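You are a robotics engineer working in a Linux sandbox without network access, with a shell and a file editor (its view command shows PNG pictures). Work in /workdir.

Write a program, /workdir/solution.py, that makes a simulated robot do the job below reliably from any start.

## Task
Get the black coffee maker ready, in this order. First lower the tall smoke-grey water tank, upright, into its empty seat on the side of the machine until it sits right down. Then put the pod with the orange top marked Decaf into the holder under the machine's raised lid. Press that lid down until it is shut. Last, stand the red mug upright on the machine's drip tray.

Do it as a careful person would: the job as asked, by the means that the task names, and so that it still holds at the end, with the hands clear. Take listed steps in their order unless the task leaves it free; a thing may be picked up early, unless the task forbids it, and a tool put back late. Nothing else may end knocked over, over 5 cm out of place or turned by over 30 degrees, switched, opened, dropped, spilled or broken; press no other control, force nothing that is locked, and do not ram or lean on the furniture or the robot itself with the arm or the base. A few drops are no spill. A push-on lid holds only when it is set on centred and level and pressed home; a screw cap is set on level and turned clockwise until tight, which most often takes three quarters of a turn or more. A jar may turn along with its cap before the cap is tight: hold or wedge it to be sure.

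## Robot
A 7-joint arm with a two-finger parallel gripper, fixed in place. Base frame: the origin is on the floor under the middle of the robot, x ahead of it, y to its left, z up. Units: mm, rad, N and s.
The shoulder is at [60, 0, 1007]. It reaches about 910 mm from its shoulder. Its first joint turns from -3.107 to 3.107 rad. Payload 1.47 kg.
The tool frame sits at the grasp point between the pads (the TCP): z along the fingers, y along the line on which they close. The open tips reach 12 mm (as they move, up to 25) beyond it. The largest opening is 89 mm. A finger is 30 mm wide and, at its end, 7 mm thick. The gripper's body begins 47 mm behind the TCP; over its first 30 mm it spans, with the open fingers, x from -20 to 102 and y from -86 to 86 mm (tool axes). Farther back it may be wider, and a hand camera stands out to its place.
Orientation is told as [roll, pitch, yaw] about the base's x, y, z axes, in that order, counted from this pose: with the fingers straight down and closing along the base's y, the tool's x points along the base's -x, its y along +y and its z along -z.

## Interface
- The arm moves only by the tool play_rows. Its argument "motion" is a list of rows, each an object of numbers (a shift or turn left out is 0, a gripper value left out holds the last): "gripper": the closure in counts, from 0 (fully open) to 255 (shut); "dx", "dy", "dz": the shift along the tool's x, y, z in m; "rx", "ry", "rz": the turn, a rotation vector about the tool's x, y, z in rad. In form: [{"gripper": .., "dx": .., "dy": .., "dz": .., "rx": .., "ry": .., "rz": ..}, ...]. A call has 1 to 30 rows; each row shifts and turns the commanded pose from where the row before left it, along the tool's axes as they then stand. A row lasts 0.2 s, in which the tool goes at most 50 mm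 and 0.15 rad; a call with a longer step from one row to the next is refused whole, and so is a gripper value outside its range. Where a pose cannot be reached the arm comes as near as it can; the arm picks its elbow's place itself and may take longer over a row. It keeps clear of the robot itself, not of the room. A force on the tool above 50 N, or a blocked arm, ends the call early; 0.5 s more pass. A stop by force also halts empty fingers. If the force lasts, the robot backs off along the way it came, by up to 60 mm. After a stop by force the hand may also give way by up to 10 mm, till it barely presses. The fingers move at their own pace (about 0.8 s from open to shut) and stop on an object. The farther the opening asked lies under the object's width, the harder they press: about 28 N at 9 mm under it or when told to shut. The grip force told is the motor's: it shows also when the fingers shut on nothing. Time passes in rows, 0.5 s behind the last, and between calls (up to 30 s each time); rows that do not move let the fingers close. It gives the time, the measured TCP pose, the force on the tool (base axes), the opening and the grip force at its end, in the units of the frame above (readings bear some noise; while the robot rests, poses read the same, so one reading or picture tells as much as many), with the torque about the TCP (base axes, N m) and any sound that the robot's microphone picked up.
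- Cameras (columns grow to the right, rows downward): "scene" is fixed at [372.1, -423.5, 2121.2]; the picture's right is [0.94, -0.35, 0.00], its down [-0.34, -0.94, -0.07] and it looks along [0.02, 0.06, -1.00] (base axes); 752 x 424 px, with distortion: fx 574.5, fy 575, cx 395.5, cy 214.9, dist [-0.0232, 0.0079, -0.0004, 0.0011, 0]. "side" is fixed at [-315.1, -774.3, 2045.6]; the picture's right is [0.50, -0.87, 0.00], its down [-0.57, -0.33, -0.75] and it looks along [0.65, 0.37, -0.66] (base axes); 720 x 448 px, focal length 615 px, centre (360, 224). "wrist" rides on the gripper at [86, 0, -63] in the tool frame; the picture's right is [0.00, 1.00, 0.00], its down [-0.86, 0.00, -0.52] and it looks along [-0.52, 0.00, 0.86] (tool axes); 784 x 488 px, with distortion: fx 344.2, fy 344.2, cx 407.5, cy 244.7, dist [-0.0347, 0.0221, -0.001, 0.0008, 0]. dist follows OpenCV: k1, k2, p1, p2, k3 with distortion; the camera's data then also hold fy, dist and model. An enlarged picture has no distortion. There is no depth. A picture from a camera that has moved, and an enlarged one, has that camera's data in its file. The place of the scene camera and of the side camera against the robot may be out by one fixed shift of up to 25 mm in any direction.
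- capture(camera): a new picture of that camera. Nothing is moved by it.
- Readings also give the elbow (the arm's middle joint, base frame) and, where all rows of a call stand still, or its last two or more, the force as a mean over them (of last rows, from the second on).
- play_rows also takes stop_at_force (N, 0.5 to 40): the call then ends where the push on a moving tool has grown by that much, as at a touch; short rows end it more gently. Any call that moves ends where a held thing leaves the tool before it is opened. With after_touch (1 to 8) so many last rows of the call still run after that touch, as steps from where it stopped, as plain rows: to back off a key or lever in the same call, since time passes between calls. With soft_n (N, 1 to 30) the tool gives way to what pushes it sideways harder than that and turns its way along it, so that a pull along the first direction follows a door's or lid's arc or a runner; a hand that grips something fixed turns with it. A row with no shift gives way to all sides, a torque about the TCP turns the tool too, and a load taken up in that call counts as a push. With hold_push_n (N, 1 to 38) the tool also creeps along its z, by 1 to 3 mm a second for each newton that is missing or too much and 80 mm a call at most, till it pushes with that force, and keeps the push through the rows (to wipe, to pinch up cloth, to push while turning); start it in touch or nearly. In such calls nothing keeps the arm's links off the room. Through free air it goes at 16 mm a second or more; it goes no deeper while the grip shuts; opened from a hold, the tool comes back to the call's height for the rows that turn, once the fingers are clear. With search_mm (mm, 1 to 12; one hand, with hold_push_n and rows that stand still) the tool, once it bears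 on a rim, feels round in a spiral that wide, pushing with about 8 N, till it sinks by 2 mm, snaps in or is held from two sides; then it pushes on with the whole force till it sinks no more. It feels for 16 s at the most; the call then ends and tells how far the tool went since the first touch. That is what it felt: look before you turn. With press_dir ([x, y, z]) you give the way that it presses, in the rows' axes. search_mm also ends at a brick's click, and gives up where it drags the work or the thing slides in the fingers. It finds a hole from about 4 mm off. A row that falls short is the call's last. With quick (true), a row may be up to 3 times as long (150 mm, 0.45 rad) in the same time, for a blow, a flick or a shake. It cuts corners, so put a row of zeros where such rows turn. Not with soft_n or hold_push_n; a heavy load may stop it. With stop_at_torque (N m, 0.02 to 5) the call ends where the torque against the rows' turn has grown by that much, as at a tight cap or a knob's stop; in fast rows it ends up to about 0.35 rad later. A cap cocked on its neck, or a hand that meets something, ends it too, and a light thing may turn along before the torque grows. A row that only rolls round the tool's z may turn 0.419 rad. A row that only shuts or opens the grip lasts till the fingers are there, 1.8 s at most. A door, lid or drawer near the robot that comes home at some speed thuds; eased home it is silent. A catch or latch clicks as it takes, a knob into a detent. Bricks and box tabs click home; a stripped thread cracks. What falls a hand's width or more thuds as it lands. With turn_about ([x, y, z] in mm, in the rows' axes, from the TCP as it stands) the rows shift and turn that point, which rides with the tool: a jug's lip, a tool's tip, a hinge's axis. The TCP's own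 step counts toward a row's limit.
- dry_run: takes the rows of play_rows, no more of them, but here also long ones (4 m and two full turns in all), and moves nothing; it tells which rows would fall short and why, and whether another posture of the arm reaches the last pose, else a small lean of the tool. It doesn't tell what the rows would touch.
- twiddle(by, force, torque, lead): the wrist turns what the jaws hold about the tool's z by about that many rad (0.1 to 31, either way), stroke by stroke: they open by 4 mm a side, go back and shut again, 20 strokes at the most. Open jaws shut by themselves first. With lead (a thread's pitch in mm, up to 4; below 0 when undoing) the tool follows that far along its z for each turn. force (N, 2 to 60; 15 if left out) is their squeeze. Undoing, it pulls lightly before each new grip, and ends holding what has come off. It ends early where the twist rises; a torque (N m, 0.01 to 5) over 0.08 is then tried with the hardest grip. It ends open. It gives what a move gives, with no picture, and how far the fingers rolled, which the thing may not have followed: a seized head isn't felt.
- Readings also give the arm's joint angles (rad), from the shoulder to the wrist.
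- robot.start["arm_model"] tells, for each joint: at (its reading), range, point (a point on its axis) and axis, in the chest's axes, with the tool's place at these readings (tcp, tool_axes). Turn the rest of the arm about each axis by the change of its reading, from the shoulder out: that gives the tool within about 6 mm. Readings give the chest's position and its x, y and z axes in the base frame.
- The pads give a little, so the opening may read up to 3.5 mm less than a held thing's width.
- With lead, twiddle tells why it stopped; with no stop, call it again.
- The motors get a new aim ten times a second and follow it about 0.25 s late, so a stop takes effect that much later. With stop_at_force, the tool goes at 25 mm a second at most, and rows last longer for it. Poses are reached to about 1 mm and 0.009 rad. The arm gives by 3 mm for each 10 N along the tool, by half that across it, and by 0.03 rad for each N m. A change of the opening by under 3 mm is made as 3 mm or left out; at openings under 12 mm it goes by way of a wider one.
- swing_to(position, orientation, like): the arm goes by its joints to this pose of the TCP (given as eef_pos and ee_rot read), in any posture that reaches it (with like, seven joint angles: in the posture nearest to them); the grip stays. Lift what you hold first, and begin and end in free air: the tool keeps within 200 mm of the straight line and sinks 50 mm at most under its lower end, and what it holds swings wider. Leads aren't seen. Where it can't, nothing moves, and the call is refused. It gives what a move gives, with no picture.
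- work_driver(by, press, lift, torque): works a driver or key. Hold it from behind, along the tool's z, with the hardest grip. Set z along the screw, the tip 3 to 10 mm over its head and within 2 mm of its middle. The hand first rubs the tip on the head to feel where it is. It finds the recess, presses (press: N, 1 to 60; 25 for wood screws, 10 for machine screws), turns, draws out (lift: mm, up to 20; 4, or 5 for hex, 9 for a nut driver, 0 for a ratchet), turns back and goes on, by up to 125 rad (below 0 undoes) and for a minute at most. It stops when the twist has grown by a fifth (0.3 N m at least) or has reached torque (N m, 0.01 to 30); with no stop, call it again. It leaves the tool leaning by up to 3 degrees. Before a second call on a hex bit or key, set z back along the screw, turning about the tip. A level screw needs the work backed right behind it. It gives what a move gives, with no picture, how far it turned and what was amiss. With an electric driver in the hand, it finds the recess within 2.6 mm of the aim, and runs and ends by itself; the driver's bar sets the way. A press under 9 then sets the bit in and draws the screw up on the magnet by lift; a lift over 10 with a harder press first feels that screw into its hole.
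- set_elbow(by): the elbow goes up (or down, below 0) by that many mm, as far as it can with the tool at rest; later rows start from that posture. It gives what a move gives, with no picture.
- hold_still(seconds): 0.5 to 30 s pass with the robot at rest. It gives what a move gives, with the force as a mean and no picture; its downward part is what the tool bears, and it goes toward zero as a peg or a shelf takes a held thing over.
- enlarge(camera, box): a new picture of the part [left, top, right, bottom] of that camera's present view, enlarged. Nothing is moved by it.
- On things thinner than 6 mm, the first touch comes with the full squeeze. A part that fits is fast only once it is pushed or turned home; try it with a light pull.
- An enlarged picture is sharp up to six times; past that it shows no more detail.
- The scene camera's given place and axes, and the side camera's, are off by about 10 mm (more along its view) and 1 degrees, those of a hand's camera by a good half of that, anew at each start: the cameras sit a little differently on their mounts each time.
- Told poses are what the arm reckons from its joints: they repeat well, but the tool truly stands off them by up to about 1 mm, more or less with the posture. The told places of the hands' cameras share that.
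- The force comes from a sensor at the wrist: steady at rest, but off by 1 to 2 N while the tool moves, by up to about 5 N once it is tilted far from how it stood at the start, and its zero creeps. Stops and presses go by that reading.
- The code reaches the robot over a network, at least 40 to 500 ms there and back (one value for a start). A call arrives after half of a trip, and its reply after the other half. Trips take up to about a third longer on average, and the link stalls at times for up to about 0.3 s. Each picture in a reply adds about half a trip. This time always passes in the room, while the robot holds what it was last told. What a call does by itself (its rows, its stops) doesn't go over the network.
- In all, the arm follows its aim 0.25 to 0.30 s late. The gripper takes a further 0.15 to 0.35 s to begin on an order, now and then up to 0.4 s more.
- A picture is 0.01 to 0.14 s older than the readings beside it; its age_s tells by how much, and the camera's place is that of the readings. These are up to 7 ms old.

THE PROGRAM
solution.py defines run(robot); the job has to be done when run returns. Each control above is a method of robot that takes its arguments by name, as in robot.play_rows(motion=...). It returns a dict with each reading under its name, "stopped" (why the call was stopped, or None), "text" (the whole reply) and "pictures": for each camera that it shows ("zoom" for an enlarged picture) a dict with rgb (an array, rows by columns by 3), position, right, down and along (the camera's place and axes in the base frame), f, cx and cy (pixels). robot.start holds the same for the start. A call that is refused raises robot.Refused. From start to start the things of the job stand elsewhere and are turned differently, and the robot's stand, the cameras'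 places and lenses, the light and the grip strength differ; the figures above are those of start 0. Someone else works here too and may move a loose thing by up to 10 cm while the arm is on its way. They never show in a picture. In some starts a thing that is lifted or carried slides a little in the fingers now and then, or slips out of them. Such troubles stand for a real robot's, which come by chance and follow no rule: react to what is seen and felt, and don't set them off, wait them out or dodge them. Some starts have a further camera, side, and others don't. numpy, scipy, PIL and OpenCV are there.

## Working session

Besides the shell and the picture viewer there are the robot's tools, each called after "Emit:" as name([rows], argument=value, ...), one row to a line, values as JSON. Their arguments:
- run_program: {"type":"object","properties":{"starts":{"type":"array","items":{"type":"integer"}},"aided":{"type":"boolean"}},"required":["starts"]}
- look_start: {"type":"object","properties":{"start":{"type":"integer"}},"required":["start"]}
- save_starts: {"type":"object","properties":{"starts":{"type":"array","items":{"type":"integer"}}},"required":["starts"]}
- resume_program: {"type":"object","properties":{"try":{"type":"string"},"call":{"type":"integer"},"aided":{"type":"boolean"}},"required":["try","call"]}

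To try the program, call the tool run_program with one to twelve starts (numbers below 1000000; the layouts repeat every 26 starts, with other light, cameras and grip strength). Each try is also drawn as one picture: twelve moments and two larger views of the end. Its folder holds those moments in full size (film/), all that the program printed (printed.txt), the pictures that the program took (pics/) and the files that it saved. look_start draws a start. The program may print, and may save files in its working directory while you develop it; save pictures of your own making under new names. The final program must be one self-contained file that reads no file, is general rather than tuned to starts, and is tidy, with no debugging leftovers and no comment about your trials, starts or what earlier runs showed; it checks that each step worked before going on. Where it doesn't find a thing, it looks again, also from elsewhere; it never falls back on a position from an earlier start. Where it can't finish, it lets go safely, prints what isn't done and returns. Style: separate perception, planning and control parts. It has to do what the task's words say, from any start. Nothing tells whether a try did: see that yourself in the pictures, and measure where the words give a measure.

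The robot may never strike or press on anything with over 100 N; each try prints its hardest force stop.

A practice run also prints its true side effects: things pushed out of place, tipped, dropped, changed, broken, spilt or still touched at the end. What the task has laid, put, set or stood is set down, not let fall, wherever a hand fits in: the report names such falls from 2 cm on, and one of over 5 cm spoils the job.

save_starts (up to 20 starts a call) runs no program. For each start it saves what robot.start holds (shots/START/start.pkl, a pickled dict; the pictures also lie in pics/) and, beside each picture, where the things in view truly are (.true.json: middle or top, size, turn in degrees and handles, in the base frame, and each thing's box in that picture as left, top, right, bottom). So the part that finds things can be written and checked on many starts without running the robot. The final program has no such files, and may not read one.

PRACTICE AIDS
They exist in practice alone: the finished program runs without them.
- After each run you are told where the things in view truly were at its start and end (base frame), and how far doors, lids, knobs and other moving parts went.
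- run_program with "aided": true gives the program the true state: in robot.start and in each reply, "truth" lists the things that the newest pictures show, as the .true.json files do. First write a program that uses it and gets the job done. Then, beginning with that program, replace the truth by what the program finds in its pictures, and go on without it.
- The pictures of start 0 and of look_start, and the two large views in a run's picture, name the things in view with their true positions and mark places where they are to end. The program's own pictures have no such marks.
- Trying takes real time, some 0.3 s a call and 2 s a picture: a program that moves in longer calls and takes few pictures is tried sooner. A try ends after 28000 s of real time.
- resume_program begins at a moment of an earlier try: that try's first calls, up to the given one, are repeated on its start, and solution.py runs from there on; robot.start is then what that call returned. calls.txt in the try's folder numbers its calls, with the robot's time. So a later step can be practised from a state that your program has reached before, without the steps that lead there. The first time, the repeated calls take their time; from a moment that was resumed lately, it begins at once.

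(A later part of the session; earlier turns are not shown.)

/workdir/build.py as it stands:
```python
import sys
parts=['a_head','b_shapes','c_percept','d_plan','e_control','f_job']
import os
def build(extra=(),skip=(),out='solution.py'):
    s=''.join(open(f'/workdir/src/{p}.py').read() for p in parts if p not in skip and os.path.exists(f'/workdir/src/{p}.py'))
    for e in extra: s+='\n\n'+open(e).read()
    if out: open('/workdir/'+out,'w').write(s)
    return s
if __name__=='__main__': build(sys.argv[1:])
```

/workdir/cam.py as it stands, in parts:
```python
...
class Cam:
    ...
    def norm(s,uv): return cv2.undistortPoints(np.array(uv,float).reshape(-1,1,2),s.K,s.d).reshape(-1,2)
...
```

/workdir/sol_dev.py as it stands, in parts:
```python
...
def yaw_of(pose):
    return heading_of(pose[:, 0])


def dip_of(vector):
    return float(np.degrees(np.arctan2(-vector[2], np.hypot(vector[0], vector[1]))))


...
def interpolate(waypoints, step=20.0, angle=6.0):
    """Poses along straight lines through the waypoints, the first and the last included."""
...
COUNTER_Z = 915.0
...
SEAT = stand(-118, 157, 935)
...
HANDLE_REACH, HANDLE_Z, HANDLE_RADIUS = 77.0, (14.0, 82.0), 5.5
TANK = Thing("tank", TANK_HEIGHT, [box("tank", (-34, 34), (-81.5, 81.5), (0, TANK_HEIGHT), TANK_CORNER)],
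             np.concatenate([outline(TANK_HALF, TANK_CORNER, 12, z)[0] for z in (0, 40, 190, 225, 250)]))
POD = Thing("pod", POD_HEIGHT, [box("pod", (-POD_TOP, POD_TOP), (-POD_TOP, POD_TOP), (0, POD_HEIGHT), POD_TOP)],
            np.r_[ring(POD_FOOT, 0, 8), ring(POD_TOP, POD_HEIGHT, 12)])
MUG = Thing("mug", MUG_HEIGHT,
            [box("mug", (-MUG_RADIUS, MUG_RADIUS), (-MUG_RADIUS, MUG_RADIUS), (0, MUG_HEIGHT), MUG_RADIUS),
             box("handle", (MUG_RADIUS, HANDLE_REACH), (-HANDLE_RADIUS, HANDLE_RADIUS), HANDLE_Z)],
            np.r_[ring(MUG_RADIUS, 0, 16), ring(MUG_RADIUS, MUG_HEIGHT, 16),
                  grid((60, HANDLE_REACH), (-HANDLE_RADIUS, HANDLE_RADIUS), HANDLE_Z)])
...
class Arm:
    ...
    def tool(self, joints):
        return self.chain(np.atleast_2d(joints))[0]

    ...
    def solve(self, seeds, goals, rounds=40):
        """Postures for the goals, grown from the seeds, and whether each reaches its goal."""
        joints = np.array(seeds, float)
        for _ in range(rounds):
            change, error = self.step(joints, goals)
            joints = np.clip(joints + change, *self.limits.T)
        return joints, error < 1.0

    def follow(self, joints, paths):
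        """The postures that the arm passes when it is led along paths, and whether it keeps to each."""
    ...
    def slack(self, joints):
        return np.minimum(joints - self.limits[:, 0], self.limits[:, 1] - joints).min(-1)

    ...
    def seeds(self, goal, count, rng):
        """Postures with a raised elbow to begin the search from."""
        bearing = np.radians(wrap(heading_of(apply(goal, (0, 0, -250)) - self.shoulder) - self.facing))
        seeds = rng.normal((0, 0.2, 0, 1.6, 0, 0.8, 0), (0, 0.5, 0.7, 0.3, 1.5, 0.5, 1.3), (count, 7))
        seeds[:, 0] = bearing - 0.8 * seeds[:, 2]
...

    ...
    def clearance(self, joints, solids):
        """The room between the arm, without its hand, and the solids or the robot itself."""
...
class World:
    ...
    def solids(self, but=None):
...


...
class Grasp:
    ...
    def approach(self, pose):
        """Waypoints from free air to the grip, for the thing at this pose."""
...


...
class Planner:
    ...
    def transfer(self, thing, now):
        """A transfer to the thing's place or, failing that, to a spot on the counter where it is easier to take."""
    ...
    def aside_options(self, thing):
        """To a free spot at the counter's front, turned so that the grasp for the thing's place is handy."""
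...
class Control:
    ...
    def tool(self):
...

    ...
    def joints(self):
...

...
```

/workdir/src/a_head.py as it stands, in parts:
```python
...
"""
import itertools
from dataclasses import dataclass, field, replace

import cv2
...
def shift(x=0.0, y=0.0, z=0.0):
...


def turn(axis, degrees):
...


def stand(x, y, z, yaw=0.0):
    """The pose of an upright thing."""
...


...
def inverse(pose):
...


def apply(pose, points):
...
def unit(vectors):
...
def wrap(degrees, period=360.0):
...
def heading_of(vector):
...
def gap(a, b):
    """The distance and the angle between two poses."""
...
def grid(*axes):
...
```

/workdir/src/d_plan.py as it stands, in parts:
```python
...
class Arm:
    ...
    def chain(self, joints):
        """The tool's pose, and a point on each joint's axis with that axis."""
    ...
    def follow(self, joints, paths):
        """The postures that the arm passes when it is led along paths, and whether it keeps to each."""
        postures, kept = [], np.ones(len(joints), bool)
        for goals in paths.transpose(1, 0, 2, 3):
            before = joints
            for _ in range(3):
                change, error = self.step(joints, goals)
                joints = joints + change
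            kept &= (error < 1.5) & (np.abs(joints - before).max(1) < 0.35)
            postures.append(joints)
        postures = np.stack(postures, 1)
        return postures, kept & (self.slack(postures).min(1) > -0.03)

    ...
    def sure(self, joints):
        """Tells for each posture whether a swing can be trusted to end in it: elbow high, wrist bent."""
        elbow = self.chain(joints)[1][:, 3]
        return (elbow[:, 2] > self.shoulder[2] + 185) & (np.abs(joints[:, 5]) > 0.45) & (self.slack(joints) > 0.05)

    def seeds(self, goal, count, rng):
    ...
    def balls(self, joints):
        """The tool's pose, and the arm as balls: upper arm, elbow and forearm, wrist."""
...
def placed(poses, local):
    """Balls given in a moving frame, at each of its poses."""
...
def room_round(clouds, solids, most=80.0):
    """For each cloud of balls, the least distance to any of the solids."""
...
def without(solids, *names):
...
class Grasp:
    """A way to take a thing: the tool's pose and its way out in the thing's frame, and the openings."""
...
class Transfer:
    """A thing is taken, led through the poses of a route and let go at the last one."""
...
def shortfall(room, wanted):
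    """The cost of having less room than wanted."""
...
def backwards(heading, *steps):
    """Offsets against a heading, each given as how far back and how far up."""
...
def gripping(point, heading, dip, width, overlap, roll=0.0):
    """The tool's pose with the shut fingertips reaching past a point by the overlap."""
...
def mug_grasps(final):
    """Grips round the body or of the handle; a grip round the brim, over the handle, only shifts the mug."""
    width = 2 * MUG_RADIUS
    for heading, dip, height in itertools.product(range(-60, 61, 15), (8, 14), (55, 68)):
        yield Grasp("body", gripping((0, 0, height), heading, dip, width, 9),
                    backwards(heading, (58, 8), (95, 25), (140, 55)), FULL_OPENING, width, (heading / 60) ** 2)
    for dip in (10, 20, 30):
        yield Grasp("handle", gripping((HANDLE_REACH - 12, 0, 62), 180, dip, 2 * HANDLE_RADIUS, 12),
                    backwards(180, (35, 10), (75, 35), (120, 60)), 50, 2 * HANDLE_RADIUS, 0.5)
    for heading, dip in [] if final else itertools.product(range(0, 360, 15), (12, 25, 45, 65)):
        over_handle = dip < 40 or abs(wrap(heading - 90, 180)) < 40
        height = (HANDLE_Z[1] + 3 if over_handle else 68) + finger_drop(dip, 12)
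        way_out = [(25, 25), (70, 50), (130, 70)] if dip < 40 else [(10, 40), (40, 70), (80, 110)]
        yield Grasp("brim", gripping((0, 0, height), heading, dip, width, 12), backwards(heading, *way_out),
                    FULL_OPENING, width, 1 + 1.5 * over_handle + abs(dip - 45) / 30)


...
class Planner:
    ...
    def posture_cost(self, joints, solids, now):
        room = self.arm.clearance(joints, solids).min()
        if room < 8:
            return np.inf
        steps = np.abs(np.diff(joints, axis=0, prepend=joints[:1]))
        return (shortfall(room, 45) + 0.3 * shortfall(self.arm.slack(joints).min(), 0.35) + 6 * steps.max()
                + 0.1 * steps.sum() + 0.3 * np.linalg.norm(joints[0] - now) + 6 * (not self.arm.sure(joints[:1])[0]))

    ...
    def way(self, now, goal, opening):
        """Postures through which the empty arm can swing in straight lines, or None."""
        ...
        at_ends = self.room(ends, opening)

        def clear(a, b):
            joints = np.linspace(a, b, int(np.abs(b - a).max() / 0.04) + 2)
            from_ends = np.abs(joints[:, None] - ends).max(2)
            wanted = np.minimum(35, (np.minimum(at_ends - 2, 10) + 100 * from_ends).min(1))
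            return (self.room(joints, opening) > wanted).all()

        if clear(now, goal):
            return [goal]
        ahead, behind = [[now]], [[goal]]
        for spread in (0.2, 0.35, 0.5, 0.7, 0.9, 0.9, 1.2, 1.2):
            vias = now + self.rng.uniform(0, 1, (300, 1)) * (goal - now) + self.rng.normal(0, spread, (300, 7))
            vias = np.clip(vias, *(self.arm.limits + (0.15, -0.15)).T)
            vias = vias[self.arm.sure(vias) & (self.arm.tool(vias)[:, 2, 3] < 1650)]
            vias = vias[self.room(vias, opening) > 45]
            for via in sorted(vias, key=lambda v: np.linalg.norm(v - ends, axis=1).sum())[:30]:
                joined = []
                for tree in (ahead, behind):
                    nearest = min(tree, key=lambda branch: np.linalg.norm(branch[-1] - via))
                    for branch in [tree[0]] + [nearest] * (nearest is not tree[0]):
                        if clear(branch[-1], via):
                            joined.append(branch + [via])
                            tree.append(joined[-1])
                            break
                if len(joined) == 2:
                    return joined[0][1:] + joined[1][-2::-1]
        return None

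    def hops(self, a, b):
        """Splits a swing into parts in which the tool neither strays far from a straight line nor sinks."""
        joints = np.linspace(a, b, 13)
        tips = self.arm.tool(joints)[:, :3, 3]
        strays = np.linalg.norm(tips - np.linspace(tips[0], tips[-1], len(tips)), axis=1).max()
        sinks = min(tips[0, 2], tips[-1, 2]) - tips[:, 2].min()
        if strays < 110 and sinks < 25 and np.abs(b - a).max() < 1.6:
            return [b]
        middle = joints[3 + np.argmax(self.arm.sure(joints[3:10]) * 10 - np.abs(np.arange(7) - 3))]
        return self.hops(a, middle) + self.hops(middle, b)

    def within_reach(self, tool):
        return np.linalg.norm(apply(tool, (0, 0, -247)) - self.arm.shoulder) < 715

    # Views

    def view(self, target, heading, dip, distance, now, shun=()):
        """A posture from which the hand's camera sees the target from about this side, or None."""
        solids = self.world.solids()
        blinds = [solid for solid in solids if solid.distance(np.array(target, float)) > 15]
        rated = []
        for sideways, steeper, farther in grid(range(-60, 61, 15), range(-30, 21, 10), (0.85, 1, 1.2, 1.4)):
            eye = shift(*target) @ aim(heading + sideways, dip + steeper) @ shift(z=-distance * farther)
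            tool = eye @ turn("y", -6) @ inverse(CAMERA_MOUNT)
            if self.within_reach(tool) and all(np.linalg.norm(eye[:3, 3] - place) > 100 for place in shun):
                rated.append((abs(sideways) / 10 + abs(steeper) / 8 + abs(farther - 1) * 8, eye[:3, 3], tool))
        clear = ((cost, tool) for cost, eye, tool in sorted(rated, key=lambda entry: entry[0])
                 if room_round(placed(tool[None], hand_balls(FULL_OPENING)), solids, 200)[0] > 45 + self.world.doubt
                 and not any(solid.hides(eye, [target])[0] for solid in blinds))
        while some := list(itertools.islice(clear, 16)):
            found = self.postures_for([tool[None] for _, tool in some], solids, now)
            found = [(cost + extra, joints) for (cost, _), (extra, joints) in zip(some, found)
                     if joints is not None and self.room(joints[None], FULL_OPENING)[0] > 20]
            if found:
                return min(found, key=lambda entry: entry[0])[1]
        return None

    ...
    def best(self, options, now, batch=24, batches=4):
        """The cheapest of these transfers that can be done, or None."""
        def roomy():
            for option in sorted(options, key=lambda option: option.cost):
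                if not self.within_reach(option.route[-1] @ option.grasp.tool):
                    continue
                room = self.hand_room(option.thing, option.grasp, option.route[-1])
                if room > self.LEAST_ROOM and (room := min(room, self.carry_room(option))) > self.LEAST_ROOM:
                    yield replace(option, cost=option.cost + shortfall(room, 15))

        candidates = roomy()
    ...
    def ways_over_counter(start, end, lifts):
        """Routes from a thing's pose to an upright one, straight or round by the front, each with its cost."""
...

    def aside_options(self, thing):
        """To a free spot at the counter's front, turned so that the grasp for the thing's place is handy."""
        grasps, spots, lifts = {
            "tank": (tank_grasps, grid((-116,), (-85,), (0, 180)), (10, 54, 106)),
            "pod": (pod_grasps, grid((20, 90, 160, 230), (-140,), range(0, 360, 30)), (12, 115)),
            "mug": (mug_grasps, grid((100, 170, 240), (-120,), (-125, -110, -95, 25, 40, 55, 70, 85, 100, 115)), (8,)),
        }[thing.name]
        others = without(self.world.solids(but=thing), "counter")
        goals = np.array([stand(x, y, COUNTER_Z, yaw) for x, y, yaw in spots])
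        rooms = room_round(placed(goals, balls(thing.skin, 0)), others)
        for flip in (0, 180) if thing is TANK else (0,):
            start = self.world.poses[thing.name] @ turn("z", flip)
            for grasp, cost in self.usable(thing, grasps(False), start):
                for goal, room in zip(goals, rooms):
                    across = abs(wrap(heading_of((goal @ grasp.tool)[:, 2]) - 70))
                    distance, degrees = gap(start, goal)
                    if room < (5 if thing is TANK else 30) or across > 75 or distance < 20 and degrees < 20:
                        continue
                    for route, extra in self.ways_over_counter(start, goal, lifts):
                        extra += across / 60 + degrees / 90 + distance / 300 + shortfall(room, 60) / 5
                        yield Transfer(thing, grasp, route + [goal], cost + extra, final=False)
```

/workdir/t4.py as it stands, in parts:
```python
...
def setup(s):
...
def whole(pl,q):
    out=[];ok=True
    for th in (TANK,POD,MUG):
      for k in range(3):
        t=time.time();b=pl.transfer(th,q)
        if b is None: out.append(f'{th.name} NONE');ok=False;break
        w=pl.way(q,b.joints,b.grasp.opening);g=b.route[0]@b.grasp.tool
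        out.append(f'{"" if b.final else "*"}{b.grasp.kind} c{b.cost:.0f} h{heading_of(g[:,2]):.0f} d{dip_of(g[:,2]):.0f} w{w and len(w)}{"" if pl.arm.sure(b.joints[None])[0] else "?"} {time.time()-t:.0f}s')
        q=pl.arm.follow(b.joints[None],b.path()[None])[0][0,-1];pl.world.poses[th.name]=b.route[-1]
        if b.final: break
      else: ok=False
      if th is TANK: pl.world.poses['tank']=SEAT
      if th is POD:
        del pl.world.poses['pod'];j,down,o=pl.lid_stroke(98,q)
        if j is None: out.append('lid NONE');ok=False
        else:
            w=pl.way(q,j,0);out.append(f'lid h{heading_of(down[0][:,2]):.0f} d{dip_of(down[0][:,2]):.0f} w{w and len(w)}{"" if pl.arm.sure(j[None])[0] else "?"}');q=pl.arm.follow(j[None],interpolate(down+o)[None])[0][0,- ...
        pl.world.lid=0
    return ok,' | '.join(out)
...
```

```bash
cd /workdir; cat > t5.py <<'E'
from t4 import *
for s in (4,):
    st,pl=setup(s);w=pl.world;w.poses['tank']=SEAT;del w.poses['pod'];w.lid=0;P=w.poses['mug'];arm=pl.arm;sol=w.solids(MUG)
    o=sorted(pl.aside_options(MUG),key=lambda x:x.cost)
    for x in [o[0],[x for x in o if dip_of(x.grasp.tool[:,2])>25][0]]:
        path=x.path();print(len(path),len(interpolate(x.grasp.approach(P))),x.route[-1][:2,3])
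        q,ok=arm.solve(arm.seeds(path[0],40,pl.rng),np.repeat(path[:1],40,0));q=q[ok];Q,kept=arm.follow(q,np.repeat(path[None],len(q),0))
        for a,k in list(zip(Q,kept))[:16]:
            cl=arm.clearance(a,sol);err=np.linalg.norm(arm.tool(a)[:,:3,3]-path[:,:3,3],axis=1);i=cl.argmin()
            print(a[0],k,'slack %.2f@%d err %.1f step %.2f cl %.0f@%d'%(arm.slack(a).min(),arm.slack(a).argmin(),err.max(),np.abs(np.diff(a,axis=0)).max(),cl.min(),i),min((arm.clearance(a[i:i+1],[z])[0],z.name) for z in sol)[1])
E
python3 t5.py
```

```text
35 9 [ 240. -120.]
[ 1.33  0.92 -1.26  1.61 -1.31  0.15  2.24] False slack -0.37@34 err 46.0 step 0.65 cl -38@0 head
[ 1.44  1.6  -1.6   1.61  1.4   0.21  0.2 ] False slack -0.07@25 err 10.4 step 0.88 cl -38@0 head
[ 1.03  0.6  -0.7   1.6  -1.71  0.5   2.28] False slack -1.82@34 err 0.0 step 0.47 cl -38@0 head
[ 0.63  0.5  -0.15  1.62 -1.89  0.72  2.22] False slack -1.99@34 err 0.0 step 0.31 cl -38@0 head
[ 0.98  0.58 -0.62  1.61 -1.74  0.54  2.27] False slack -1.83@34 err 0.0 step 0.43 cl -38@0 head
[ 0.9   0.94 -0.38  1.17  1.62 -0.74 -1.03] False slack -2.16@28 err 82.4 step 0.59 cl -50@1 head
[ 0.63  0.5  -0.15  1.62 -1.89  0.72  2.22] False slack -1.99@34 err 0.0 step 0.31 cl -38@0 head
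[ 0.55  0.5  -0.05  1.62 -1.91  0.75  2.2 ] False slack -2.04@34 err 0.0 step 0.30 cl -38@0 head
[ 0.82  0.53 -0.41  1.61 -1.81  0.62  2.25] False slack -1.89@34 err 0.0 step 0.38 cl -38@0 head
[ 0.79  0.53 -0.37  1.61 -1.83  0.64  2.24] False slack -1.91@34 err 0.0 step 0.37 cl -38@0 head
[ 0.66  0.51 -0.19  1.62 -1.88  0.7   2.22] False slack -1.97@34 err 0.0 step 0.32 cl -38@0 head
[ 0.19  0.53  0.42  1.64 -2.04  0.9   2.13] False slack -2.46@34 err 0.0 step 0.50 cl -38@0 head
[ 1.43  1.23 -1.43  1.76  0.04 -0.07  1.2 ] False slack -0.46@24 err 27.4 step 0.40 cl -38@0 head
[ 0.54  0.5  -0.04  1.62 -1.92  0.75  2.2 ] False slack -2.05@34 err 0.0 step 0.30 cl -38@0 head
[ 0.43  0.5   0.11  1.63 -1.95  0.8   2.18] False slack -2.14@34 err 0.0 step 0.28 cl -38@0 head
[ 1.    0.59 -0.66  1.6  -1.73  0.52  2.27] False slack -1.82@34 err 0.0 step 0.45 cl -38@0 head
35 9 [ 240. -120.]
[ 0.46  0.49 -0.    1.52 -1.27  0.6   1.58] True slack 0.39@10 err 0.0 step 0.32 cl -51@0 lid
[ 0.66  0.5  -0.26  1.53 -1.13  0.52  1.54] True slack 0.41@10 err 0.0 step 0.34 cl -51@0 lid
[ 1.31  0.87 -1.18  1.62  0.18  0.25  0.74] True slack 0.47@10 err 0.0 step 0.30 cl -51@0 lid
[ 1.24  0.75 -1.06  1.62 -0.22  0.25  1.02] True slack 0.47@10 err 0.0 step 0.30 cl -51@0 lid
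[ 0.94  0.56 -0.64  1.56 -0.87  0.39  1.43] True slack 0.44@10 err 0.0 step 0.34 cl -51@0 lid
[ 1.26  0.79 -1.1   1.62 -0.1   0.25  0.93] True slack 0.47@10 err 0.0 step 0.30 cl -51@0 lid
[-1.82 -0.89  1.95  1.62  0.24  0.26  0.7 ] False slack -1.79@34 err 0.0 step 0.30 cl -51@0 lid
[ 0.62  0.49 -0.21  1.53 -1.16  0.53  1.55] True slack 0.40@10 err 0.0 step 0.34 cl -51@0 lid
[ 0.57  0.49 -0.14  1.52 -1.2   0.55  1.57] True slack 0.40@10 err 0.0 step 0.33 cl -51@0 lid
[ 0.46  0.49  0.    1.52 -1.27  0.6   1.59] True slack 0.39@10 err 0.0 step 0.32 cl -51@0 lid
[-0.13  0.64  0.86  1.51 -1.66  0.92  1.62] True slack 0.37@10 err 0.0 step 0.34 cl -51@0 lid
[ 0.87  0.54 -0.55  1.55 -0.95  0.42  1.46] True slack 0.43@10 err 0.0 step 0.35 cl -51@0 lid
[ 1.33  0.9  -1.2   1.61  0.26  0.26  0.68] True slack 0.47@10 err 0.0 step 0.30 cl -51@0 lid
[-1.81 -0.91  1.94  1.61  0.29  0.26  0.66] False slack -1.77@34 err 0.0 step 0.31 cl -51@0 lid
[ 1.    0.58 -0.73  1.57 -0.79  0.36  1.38] True slack 0.45@10 err 0.0 step 0.34 cl -51@0 lid
[ 0.83  0.53 -0.5   1.54 -0.98  0.44  1.48] True slack 0.43@10 err 0.0 step 0.35 cl -51@0 lid
```

```bash
cd /workdir; python3 - <<'E'
s=open('src/d_plan.py').read()
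def rep(a,b,cnt=1):
    global s
    assert a in s,a
    s=s.replace(a,b)
rep('''        elbow = self.chain(joints)[1][:, 3]
        return (elbow[:, 2] > self.shoulder[2] + 185) & (np.abs(joints[:, 5]) > 0.45) & (self.slack(joints) > 0.05)
''','''        points = self.chain(joints)[1] - self.shoulder
        elbow, wrist = points[:, 3], points[:, 5]
        upright = np.abs(unit(np.cross(wrist, elbow))[:, 2]) < 0.5
        high = (elbow[:, 2] > 185) | upright & (elbow[:, 2] > wrist[:, 2]) & (np.hypot(*wrist[:, :2].T) > 400)
        return high & (np.abs(joints[:, 5]) > 0.45) & (self.slack(joints) > 0.05)

    def reaches(self, tool):
        """A quick test that rules out poses whose wrist would be too far from the shoulder."""
        x, y, z = apply(inverse(tool), self.shoulder)
        return np.hypot(np.hypot(x, y) - 76, z + 247) < 642
''')
rep('''    def within_reach(self, tool):
        return np.linalg.norm(apply(tool, (0, 0, -247)) - self.arm.shoulder) < 715

''','''    def lead_in(self, goal, opening):
        """A posture in open space to swing to, and the tool's poses from there to the goal."""
        tool = self.arm.tool(goal)[0]
        room = self.room(goal[None], opening)[0]
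        if self.arm.sure(goal[None])[0] and room > 45:
            return goal, []
        heading = heading_of(tool[:, 2])
        for back, up, dip in grid((30, 70, 0), (70, 140, 220), (15, 30, 0)):
            pitch = turn("z", heading) @ turn("y", dip) @ turn("z", -heading)
            above = shift(*tool[:3, 3] + backwards(heading, (back, up))[0]) @ pitch @ shift(*-tool[:3, 3]) @ tool
            postures, kept = self.arm.follow(goal[None], interpolate([tool, above])[None])
            rooms = self.room(postures[0], opening)
            if kept[0] and self.arm.sure(postures[0, -1:])[0] and rooms.min() > min(room, 30) - 6 and rooms[-1] > 45:
                return postures[0, -1], [tool]
        return goal, []

''')
rep("self.within_reach(","self.arm.reaches(")
rep("+ 6 * (not self.arm.sure(joints[:1])[0]))","+ 1.5 * (not self.arm.sure(joints[:1])[0]))")
rep("(np.abs(joints - before).max(1) < 0.35)","(np.abs(joints - before).max(1) < 0.4)")
rep('''                    return joined[0][1:] + joined[1][-2::-1]
''','''                    return shortened(joined[0] + joined[1][-2::-1])
''')
rep('''        if clear(now, goal):
            return [goal]
''','''        def shortened(postures):
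            if len(postures) == 1:
                return []
            farthest = next(i for i in range(len(postures) - 1, 0, -1) if i == 1 or clear(postures[0], postures[i]))
            return [postures[farthest]] + shortened(postures[farthest:])

        if clear(now, goal):
            return [goal]
''')
rep('''        def roomy():
            for option in sorted(options, key=lambda option: option.cost):
''','''        tried = Counter()

        def for_variety(option):
            tried[id(option.grasp)] += 1
            return option.cost + 0.04 * tried[id(option.grasp)]

        def roomy():
            ends = set()
            for option in sorted(sorted(options, key=lambda option: option.cost), key=for_variety):
                end = id(option.grasp), option.route[-1].tobytes(), round(option.route[1][2, 3])
''')
rep('''                if not self.arm.reaches(option.route[-1] @ option.grasp.tool):
                    continue
''','''                if end in ends or not self.arm.reaches(option.route[-1] @ option.grasp.tool):
                    continue
''')
rep('''                    yield replace(option, cost=option.cost + shortfall(room, 15))
''','''                    if room > 12:
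                        ends.add(end)
                    yield replace(option, cost=option.cost + shortfall(room, 15))
''')
a=s.index('    def aside_options')
s=s[:a]+'''    def aside_options(self, thing):
        """To a free spot at the counter's front: turned so that it is handy to take, or at least nearer."""
        grasps, places, lifts, handy = {
            "tank": (tank_grasps, [(-116, -85)], (10, 54, 106), (0, 180)),
            "pod": (pod_grasps, grid((-100, 20, 90, 160, 230), (-140,)), (12, 115), range(0, 360, 30)),
            "mug": (mug_grasps, grid((0, 90, 170, 240), (-135,)), (6,), (30, 45, 60, 75, 90, 105, 240, 255, 270)),
        }[thing.name]
        others = without(self.world.solids(but=thing), "counter")
        pose = self.world.poses[thing.name]
        goals = []
        for (x, y), yaw in itertools.product(places, range(0, 360, 15) if thing is MUG else handy):
            goal = stand(x, y, COUNTER_Z, yaw)
            room = room_round(placed(goal[None], balls(thing.skin, 0)), others)[0]
            nearer = np.linalg.norm(pose[:3, 3] - self.arm.shoulder) - np.linalg.norm(goal[:3, 3] - self.arm.shoulder)
            if room > (5 if thing is TANK else 25) and (yaw in handy or nearer > 70):
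                goals.append((goal, 3 * (yaw not in handy) + shortfall(room, 60) / 5))
        for flip in (0, 180) if thing is TANK else (0,):
            start = pose @ turn("z", flip)
            usable = self.usable(thing, grasps(False), start)
            for (grasp, cost), (goal, extra) in itertools.product(usable, goals):
                across = abs(wrap(heading_of((goal @ grasp.tool)[:, 2]) - 65))
                distance, degrees = gap(start, goal)
                if across < 75 and (distance > 20 or degrees > 20) and self.arm.reaches(goal @ grasp.tool):
                    extra += cost + across / 60 + degrees / 90 + distance / 300
                    for route, detour in self.ways_over_counter(start, goal, lifts):
                        yield Transfer(thing, grasp, route + [goal], extra + detour, final=False)


'''
rep('''    for heading, dip in [] if final else itertools.product(range(0, 360, 15), (12, 25, 45, 65)):
''','''    if final:
        return
    for heading, dip in itertools.product((140, 150, 165, 195, 210, 220), (14, 25)):
        yield Grasp("bar", gripping((HANDLE_REACH - HANDLE_RADIUS, 0, 47), heading, dip, 2 * HANDLE_RADIUS, 10),
                    backwards(heading, (30, 10), (60, 45), (80, 80)), 40, 2 * HANDLE_RADIUS, 5 + abs(heading - 180) / 15)
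    for heading, dip in itertools.product(range(0, 360, 15), (12, 25, 45, 65)):
''')
rep('''"""Grips round the body or of the handle; a grip round the brim, over the handle, only shifts the mug."""''','''"""Grips round the body or of the handle; askew on its bar, or round the brim, only to shift the mug."""''')
open('src/d_plan.py','w').write(s)
s=open('src/a_head.py').read()
rep("import itertools\n","import itertools\nfrom collections import Counter\n")
open('src/a_head.py','w').write(s)
s=open('t4.py').read()
rep("w=pl.way(q,b.joints,b.grasp.opening);","li=pl.lead_in(b.joints,b.grasp.opening);w=pl.way(q,li[0],b.grasp.opening);")
rep('{"" if pl.arm.sure(b.joints[None])[0] else "?"}','{"L"*len(li[1])}{"" if pl.arm.sure(li[0][None])[0] else "?"}')
open('t4.py','w').write(s)
E
python3 t4.py "range(0,26,2)" > /tmp/a.txt & python3 t4.py "range(1,26,2)" > /tmp/b.txt; wait; sort -n /tmp/a.txt /tmp/b.txt
```

```text
0 wall c8 h90 d40 w4 1s | top c11 h81 d18 w2 2s | lid h75 d35 w1 | handle c5 h45 d20 w1 1s
1 wall c8 h90 d40 w1 1s | top c9 h104 d18 w3 3s | lid h90 d35 w1 | body c6 h75 d8 w2 2s
2 wall c9 h90 d40 w1 1s | top c8 h82 d18 w2 3s | lid h75 d35 w1 | *brim c9 h60 d12 w2 1s | handle c4 h60 d10 w1 1s
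3 wall c9 h90 d40 w1 1s | top c8 h66 d18 w2 2s | lid h75 d35 w1 | body c6 h79 d8 w2 1s
4 wall c7 h90 d40 w1 1s | top c8 h79 d18 w3 2s | lid h75 d35 w1 | *bar c14 h18 d14 w1L 1s | handle c4 h60 d20 w1 1s
5 wall c7 h90 d40 w1 1s | top c8 h79 d18 w4 1s | lid h75 d35 w1 | *body c3 h44 d14 w2 3s | body c5 h75 d8 w1 1s
6 *wall c8 h1 d55 w1 1s | wall c7 h90 d40 w1 1s | top c9 h48 d18 w4 1s | lid h75 d35 w1 | body c5 h67 d8 w1 1s
7 wall c8 h90 d40 w3 1s | top c8 h88 d18 w3 2s | lid h75 d35 w1 | body c5 h79 d8 w1 1s
8 wall c8 h90 d40 w1 0s | top c9 h87 d18 w4 2s | lid h75 d35 w1 | handle c4 h62 d30 w1 1s
9 wall c14 h90 d40 w2 1s | top c9 h109 d18 w2 3s | lid h90 d35 w1 | handle c5 h80 d30 w2 1s
10 wall c8 h90 d40 w1 1s | top c8 h83 d18 w3 2s | lid h75 d35 w1 | body c6 h46 d8 w2 2s
11 wall c8 h90 d40 w3 1s | top c8 h90 d18 w3 2s | lid h75 d35 w1 | *brim c4 h63 d45 w2 2s | handle c4 h90 d30 w1 1s
12 wall c8 h90 d40 w1 1s | top c8 h80 d18 w3 2s | lid h75 d25 w1 | body c8 h80 d8 w2 2s
13 wall c8 h90 d40 w1 1s | top c9 h82 d18 wNone 3s | lid h75 d35 w1 | body c6 h67 d8 w2 2s
14 wall c8 h90 d40 w1 1s | top c9 h95 d18 w4 2s | lid h75 d35 w1 | body c6 h105 d8 w2 1s
15 wall c7 h90 d40 w1 1s | top c9 h64 d18 w3 2s | lid h75 d35 w1 | *brim c8 h70 d25 w2 1s | handle c7 h-0 d20 w1 1s
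16 wall c8 h90 d40 w3 1s | top c8 h88 d18 w2 2s | lid h75 d35 w1 | handle c4 h85 d30 w1 1s
17 wall c14 h-8 d40 w1 0s | *top c5 h41 d65 w3 2s | top c8 h75 d18 w1 2s | lid h75 d35 w1 | *brim c5 h-1 d65 w2 2s | handle c4 h60 d30 w1 1s
18 wall c16 h-6 d40 w2 2s | top c9 h76 d18 w3 2s | lid h75 d35 w1 | body c6 h82 d8 w2 2s
19 wall c7 h90 d40 w1 1s | top c8 h70 d18 w3 2s | lid h75 d35 w1 | *brim c11 h14 d25 w1L 2s | handle c4 h60 d30 w2 1s
20 wall c8 h90 d40 w3 1s | top c8 h89 d18 w3 2s | lid h75 d35 w1 | handle c5 h58 d30 w1 1s
21 wall c8 h90 d40 w1 1s | top c9 h83 d18 w4 2s | lid h75 d35 w1 | body c7 h100 d8 w2 1s
22 wall c7 h90 d40 w1 1s | top c8 h77 d18 w3 2s | lid h75 d35 w1 | body c5 h69 d8 w2 2s
23 wall c9 h90 d40 w1 1s | top c13 h39 d15 w3 2s | lid h75 d35 w1 | *brim c7 h43 d12 w2 1s | *brim c4 h45 d45 w1 1s | *brim c3 h45 d45 w1 2s
24 wall c8 h90 d40 w1 1s | top c9 h83 d18 w3 2s | lid h75 d35 w1 | body c6 h60 d8 w2 2s
25 wall c8 h90 d40 w1L 1s | top c8 h91 d18 w2 2s | lid h75 d35 w1 | *brim c3 h66 d45 w2L 1s | handle c4 h90 d30 w1 1s
```

```bash
cd /workdir; python3 - <<'E'
s=open('src/d_plan.py').read()
def rep(a,b,cnt=1):
    global s
    assert a in s,a
    s=s.replace(a,b)
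rep('''        for spread in (0.2, 0.35, 0.5, 0.7, 0.9, 0.9, 1.2, 1.2):
            vias = now + self.rng.uniform(0, 1, (300, 1)) * (goal - now) + self.rng.normal(0, spread, (300, 7))
            vias = np.clip(vias, *(self.arm.limits + (0.15, -0.15)).T)
            vias = vias[self.arm.sure(vias) & (self.arm.tool(vias)[:, 2, 3] < 1650)]
            vias = vias[self.room(vias, opening) > 45]
            for via in sorted(vias, key=lambda v: np.linalg.norm(v - ends, axis=1).sum())[:30]:
''','''        for spread in (0.05, 0.15, 0.3, 0.3, 0.5, 0.5, 0.7, 0.7, 0.9, 0.9, 1.2, 1.2):
            for via in self.vias(now, goal, spread, opening):
''')
rep('''    def hops(self, a, b):''','''    def vias(self, now, goal, spread, opening, count=200):
        """Postures scattered between two others, with the hand drawn back from the counter and up."""
        shares = np.clip(self.rng.uniform(-0.2, 1.2, (count, 1)), 0, 1)
        seeds = now + shares * (goal - now) + self.rng.normal(0, spread, (count, 7))
        tools = self.arm.tool(seeds)
        tools[:, :3, 3] += self.rng.uniform((-80, -250, -40), (80, 0, 250), (count, 3))
        vias = self.arm.solve(seeds, tools, rounds=8)[0]
        vias = vias[self.arm.sure(vias) & (self.arm.tool(vias)[:, 2, 3] < 1650)]
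        vias = vias[self.room(vias, opening) > 55]
        return sorted(vias, key=lambda via: np.linalg.norm(via - now) + np.linalg.norm(via - goal))[:30]

    def hops(self, a, b):''')
a=s.index('        grasps, places, lifts, handy = {');b=s.index('        for flip in (0, 180) if thing is TANK')
s=s[:a]+'''        grasps, spots, lifts = {
            "tank": (tank_grasps, grid((-116,), (-85,), (0, 180)), (10, 54, 106)),
            "pod": (pod_grasps, grid((-100, 20, 90, 160, 230), (-140,), range(0, 360, 30)), (12, 115)),
            "mug": (mug_grasps, grid((0, 90, 170, 240), (-135,), range(0, 360, 15)), (6,)),
        }[thing.name]
        others = without(self.world.solids(but=thing), "counter")
        pose = self.world.poses[thing.name]
        goals = []
        for x, y, yaw in spots:
            goal = stand(x, y, COUNTER_Z, yaw)
            room = room_round(placed(goal[None], balls(thing.skin, 0)), others)[0]
            was, then = (np.linalg.norm(place[:3, 3] - self.arm.shoulder) for place in (pose, goal))
            askew = abs(wrap(yaw - np.clip(heading_of(goal[:3, 3] - self.arm.shoulder) + 15, 50, 90)))
            handy = thing is not MUG or askew < 45 or askew > 160
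            if room > (5 if thing is TANK else 25) and (handy or then < was - 70):
                goals.append((goal, 3 * (not handy) + shortfall(room, 60) / 5 + max(0, then - 650) / 60))
'''+s[b:]
open('src/d_plan.py','w').write(s)
E
cat > t6.py <<'E'
from t4 import *
def random_layout(pl,rng,big=100):
    w=pl.world
    for th in (TANK,POD,MUG):
        if rng.random()<.4: continue
        for k in range(200):
            a=rng.uniform(0,6.28);r=rng.uniform(30,big);P=shift(r*np.cos(a),r*np.sin(a))@w.poses[th.name]@turn('z',rng.normal(0,20 if th is not TANK else 8))
            pts=apply(P,th.skin);foot=pts[pts[:,2]<916]
            if foot[:,0].min()>-158 and foot[:,1].min()>-190 and room_round(placed(P[None],balls(th.skin,0)),without(w.solids(th),'counter'))[0]>(3 if th is TANK else 15) and np.linalg.norm(P[:3,3]-pl.arm.shoulder)<890: w.poses[th.name]=P;break
if __name__=='__main__':
  for s in eval(sys.argv[1]):
    st,pl=setup(s%26);random_layout(pl,np.random.default_rng(s));L={k:(*v[:2,3].round().tolist(),round(yaw_of(v))) for k,v in pl.world.poses.items()}
    ok,o=whole(pl,np.array(st['joint angles']))
    if not ok or 'None' in o or o.count('*')>1: print(s,pl.arm.shoulder[:2].round(),L,o,flush=True)
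E
python3 t4.py "range(0,26,2)" > /tmp/a.txt & python3 t4.py "range(1,26,2)" > /tmp/b.txt; wait; sort -n /tmp/a.txt /tmp/b.txt | grep -E "\*|w[3-9N]|\?";  python3 t6.py "range(0,78,2)" > /tmp/a.txt & python3 t6.py "range(1,78,2)" > /tmp/b.txt; wait; sort -n /tmp/a.txt /tmp/b.txt
```

```text
2 wall c9 h90 d40 w1 1s | top c8 h82 d18 w3 2s | lid h75 d35 w1 | *brim c8 h60 d12 w2 1s | handle c4 h45 d30 w1 1s
3 wall c9 h90 d40 w1 1s | top c8 h66 d18 w3 2s | lid h75 d35 w1 | body c6 h79 d8 w1 1s
4 wall c7 h90 d40 w1 1s | top c8 h79 d18 w2 2s | lid h75 d35 w1 | *bar c14 h3 d25 w2L 2s | handle c4 h45 d30 w1 1s
5 wall c7 h90 d40 w1 1s | top c8 h79 d18 w3 1s | lid h75 d35 w1 | *body c4 h44 d14 w2 3s | body c5 h75 d8 w1 2s
6 *wall c8 h1 d55 w1 1s | wall c7 h90 d40 w1 1s | top c9 h48 d18 w3 2s | lid h75 d35 w1 | body c5 h67 d8 w1 1s
7 wall c8 h90 d40 w3 1s | top c8 h88 d15 w2 3s | lid h75 d35 w1 | body c5 h79 d8 w1 1s
8 wall c8 h90 d40 w1 0s | top c9 h87 d18 w4 2s | lid h75 d35 w1 | handle c4 h62 d30 w1 1s
10 wall c8 h90 d40 w1 1s | top c8 h83 d18 w3 3s | lid h75 d35 w1 | body c6 h46 d8 w2 2s
11 wall c8 h90 d40 w3 1s | top c8 h90 d18 w3 2s | lid h90 d35 w1 | *brim c6 h78 d45 w1 1s | handle c4 h60 d30 w1 1s
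12 wall c8 h90 d40 w1 1s | top c8 h80 d18 w3 2s | lid h75 d25 w1 | body c8 h80 d8 w1 1s
14 wall c8 h90 d40 w1 1s | top c9 h95 d18 wNone 4s | lid h90 d35 w1 | body c6 h105 d8 w2 1s
15 wall c7 h90 d40 w1 1s | top c9 h64 d18 w3 2s | lid h75 d35 w1 | *brim c8 h70 d25 w2 1s | handle c6 h45 d30 w1 0s
16 wall c8 h90 d40 w3 1s | top c8 h88 d18 w3 3s | lid h75 d35 w1 | handle c4 h85 d30 w1 1s
17 wall c14 h-8 d40 w1 0s | *top c5 h41 d65 w3 2s | top c8 h90 d15 w1 1s | lid h75 d35 w1 | *brim c5 h29 d45 w1 2s | handle c5 h45 d10 w1 1s
18 wall c16 h-6 d40 w3 2s | top c9 h76 d18 w3 2s | lid h75 d35 w1 | body c6 h82 d8 w2 2s
19 wall c7 h90 d40 w1 1s | top c8 h70 d18 w3 1s | lid h75 d35 w1 | *brim c10 h29 d12 w1 2s | handle c4 h45 d20 w1 1s
20 wall c8 h90 d40 w2 1s | top c8 h89 d18 w3 2s | lid h75 d35 w1 | handle c5 h58 d30 w1 1s
22 wall c7 h90 d40 w1 1s | top c8 h77 d18 w4 2s | lid h75 d35 w1 | body c5 h69 d8 w2 2s
23 wall c9 h90 d40 w1 1s | top c13 h39 d15 w3 3s | lid h75 d35 w1 | *brim c11 h43 d12 w2 1s | body c16 h0 d14 w2L 1s
24 wall c8 h90 d40 w1 1s | top c9 h83 d18 w3 2s | lid h75 d35 w1 | body c6 h60 d8 w2 2s
25 wall c8 h90 d40 w1L 1s | top c8 h91 d18 w3 2s | lid h75 d35 w1 | *brim c5 h66 d45 w1L 1s | handle c4 h75 d30 w2 1s
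1 [-270. -465.] {'tank': (-117.0, -25.0, -2), 'pod': (-34.0, -154.0, -3), 'mug': (336.0, -115.0, 105)} wall c8 h88 d40 w1 1s | top c9 h102 d15 wNone 4s | lid h90 d35 w1 | body c6 h75 d8 w2 2s
15 [-470. -365.] {'tank': (-111.0, -106.0, 6), 'pod': (309.0, -55.0, 95), 'mug': (189.0, -58.0, 175)} wall c7 h96 d40 w1 1s | pod NONE | lid h75 d35 w2 | *brim c7 h55 d25 w2 1s | handle c5 h45 d30 w1 1s
17 [-387. -323.] {'tank': (51.0, -137.0, -93), 'pod': (269.0, -22.0, -155), 'mug': (322.0, -147.0, 164)} *wall c8 h-3 d55 w1 1s | wall c6 h90 d40 w1 1s | *top c4 h70 d65 w4 2s | top c8 h90 d18 w1 2s | lid h75 d35 w1 | *brim c5 h29 d45 w1 2s | handle c5 h45 d10 w1 1s
23 [-537. -358.] {'tank': (-120.0, -105.0, 1), 'pod': (263.0, 19.0, -136), 'mug': (299.0, -103.0, -77)} wall c8 h91 d40 w1 1s | *top c15 h29 d18 wNone 5s | top c9 h75 d18 w1 1s | lid h75 d35 w1 | *brim c11 h43 d12 w1 1s | *brim c6 h90 d45 w1 2s | handle c4 h60 d30 w1 1s
27 [-270. -465.] {'tank': (-120.0, -104.0, 4), 'pod': (-4.0, -115.0, 14), 'mug': (336.0, -115.0, 105)} wall c7 h94 d40 w1 1s | top c9 h89 d18 wNone 4s | lid h75 d35 w1 | body c6 h75 d8 w2 2s
43 [-387. -323.] {'tank': (-7.0, -127.0, -105), 'pod': (239.0, 27.0, -150), 'mug': (313.0, -98.0, 148)} *wall c8 h-15 d55 w1 1s | wall c7 h90 d40 w1 1s | *top c11 h75 d45 w4 2s | top c8 h90 d18 w1 2s | lid h75 d35 w1 | body c7 h88 d8 w1 1s
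49 [-537. -358.] {'tank': (-110.0, -76.0, 0), 'pod': (184.0, 37.0, -124), 'mug': (299.0, -103.0, -77)} wall c9 h90 d40 w1 1s | top c9 h71 d18 w3 4s | lid h75 d35 w1 | *brim c11 h43 d12 w2 1s | *brim c6 h90 d45 w1 2s | handle c4 h60 d30 w1 1s
61 [-170. -565.] {'tank': (-110.0, -75.0, 0), 'pod': (109.0, -133.0, -148), 'mug': (231.0, 3.0, -100)} wall c14 h90 d40 w2 1s | top c9 h92 d18 wNone 4s | lid h90 d35 w1 | handle c5 h80 d30 w2 1s
69 [-387. -323.] {'tank': (-65.0, -124.0, -101), 'pod': (259.0, -77.0, -177), 'mug': (322.0, -147.0, 164)} wall c16 h-11 d40 w1 0s | pod NONE | lid h75 d45 w2 | *brim c5 h-1 d45 w2 2s | handle c5 h45 d30 w1 1s
75 [-537. -358.] {'tank': (-110.0, -76.0, 0), 'pod': (241.0, -9.0, -126), 'mug': (261.0, -85.0, -64)} wall c9 h90 d40 w1 1s | pod NONE | lid h75 d35 w2 | *brim c8 h26 d45 w2L 1s | body c5 h75 d8 w2 2s
```

```bash
cd /workdir; cat > t5.py <<'E'
from t4 import *
for s in (14,1,8,22):
    st,pl=setup(s);w=pl.world;arm=pl.arm;q=np.array(st['joint angles'])
    b=pl.transfer(TANK,q);q=arm.follow(b.joints[None],b.path()[None])[0][0,-1];w.poses['tank']=SEAT
    b=pl.transfer(POD,q);li=pl.lead_in(b.joints,68);print(s,q,b.joints,li[0],pl.room(np.array([q,li[0]]),68),arm.tool(np.array([q,li[0]]))[:,:3,3])
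    print(pl.room(np.linspace(q,li[0],20),68).round())
    for i in range(2):
        t=time.time();W=pl.way(q,li[0],68);print(W and np.c_[np.array(W),arm.tool(np.array(W))[:,:3,3].round()],time.time()-t)
E
python3 t5.py
```

```text
14 [ 0.93 -0.32  0.27  1.85  0.48  0.81 -0.53] [ 0.22 -0.51 -0.25  2.7   1.16  1.39 -2.18] [ 0.22 -0.51 -0.25  2.7   1.16  1.39 -2.18] [15.62 77.98] [[-150.5    57.44 1281.02]
 [   1.35 -256.17 1030.42]]
[ 16. -13. -19.  -5.  -2.  -7. -16. -10.  10.  29.  48.  68.  80.  80.  80.  80.  80.  80.  80.  78.]
None 2.7108583450317383
None 2.8584415912628174
1 [ 0.93 -0.32  0.27  1.85  0.48  0.81 -0.53] [ 0.74 -0.34 -0.72  2.5   1.03  1.4  -2.2 ] [ 0.74 -0.34 -0.72  2.5   1.03  1.4  -2.2 ] [15.62 80.  ] [[-150.5    57.44 1281.02]
 [  30.28 -252.5  1030.42]]
[ 16. -10. -19. -12.   3.  -4. -16. -12.  -4.  14.  32.  50.  69.  80.  80.  80.  80.  80.  80.  80.]
[[   1.25   -0.69    0.13    2.24    0.39    1.35   -0.19 -292.   -123.   1139.  ]
 [   0.74   -0.34   -0.72    2.5     1.03    1.4    -2.2    30.   -252.   1030.  ]] 1.0797107219696045
[[   1.08   -1.02    0.07    2.45    0.54    1.4    -1.24 -272.   -184.   1143.  ]
 [   0.74   -0.34   -0.72    2.5     1.03    1.4    -2.2    30.   -252.   1030.  ]] 0.8984761238098145
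8 [ 0.35 -0.27 -0.75  1.73  0.23  0.82 -0.55] [-1.2   0.27 -0.26  1.92  1.46  1.3  -2.13] [-1.2   0.27 -0.26  1.92  1.46  1.3  -2.13] [15.62 76.84] [[-150.5    57.44 1281.02]
 [ 143.58 -174.51 1030.42]]
[ 16.  -1. -13. -18. -16. -10.   1. -16. -30. -29. -29. -27. -14.  -2.  15.  30.  48.  67.  80.  77.]
[[   0.32   -0.68   -0.5     1.69    0.47    0.96   -0.42 -276.    -79.   1481.  ]
 [  -0.14   -0.29   -0.77    1.56    0.38    1.29   -0.81  -15.   -128.   1301.  ]
 [  -0.34   -0.34   -0.66    1.9     0.54    1.27   -1.13  -47.   -140.   1187.  ]
 [  -1.2     0.27   -0.26    1.92    1.46    1.3    -2.13  144.   -175.   1030.  ]] 0.7558519840240479
[[   0.21   -0.49   -0.63    1.57    0.42    0.92   -0.6  -153.    -48.   1463.  ]
 [  -0.18   -0.39   -0.68    1.81    0.36    1.18   -0.97  -42.   -123.   1237.  ]
 [  -0.46   -0.14   -0.72    1.69    0.73    1.37   -1.22   19.   -146.   1216.  ]
 [  -1.2     0.27   -0.26    1.92    1.46    1.3    -2.13  144.   -175.   1030.  ]] 0.4019505977630615
22 [ 0.86 -0.38 -0.67  1.79  0.31  0.94 -0.74] [-0.23  0.02 -0.83  2.22  1.31  1.42 -2.22] [-0.23  0.02 -0.83  2.22  1.31  1.42 -2.22] [15.62 80.  ] [[-150.5    57.44 1281.02]
 [  31.76 -269.6  1030.42]]
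[ 16.  -9. -14. -10.   0.  -2. -19. -24. -26.  -9.   8.  27.  46.  65.  80.  76.  78.  80.  80.  80.]
[[   0.83   -0.44   -0.47    1.86    0.28    1.13   -0.79 -269.     55.   1253.  ]
 [   0.46   -0.39   -0.66    1.59    0.62    1.5    -1.51 -138.    -83.   1340.  ]
 [   0.24   -0.22   -0.9     1.76    0.72    1.5    -1.36  -16.   -188.   1204.  ]
 [  -0.23    0.02   -0.83    2.22    1.31    1.42   -2.22   32.   -270.   1030.  ]] 0.43738627433776855
[[   0.83   -0.34   -0.44    1.77    0.35    1.25   -0.93 -305.     73.   1242.  ]
 [   0.43   -0.54   -0.57    2.21    0.44    1.32   -0.83 -205.    -85.   1116.  ]
 [  -0.23    0.02   -0.83    2.22    1.31    1.42   -2.22   32.   -270.   1030.  ]] 0.5840451717376709
```

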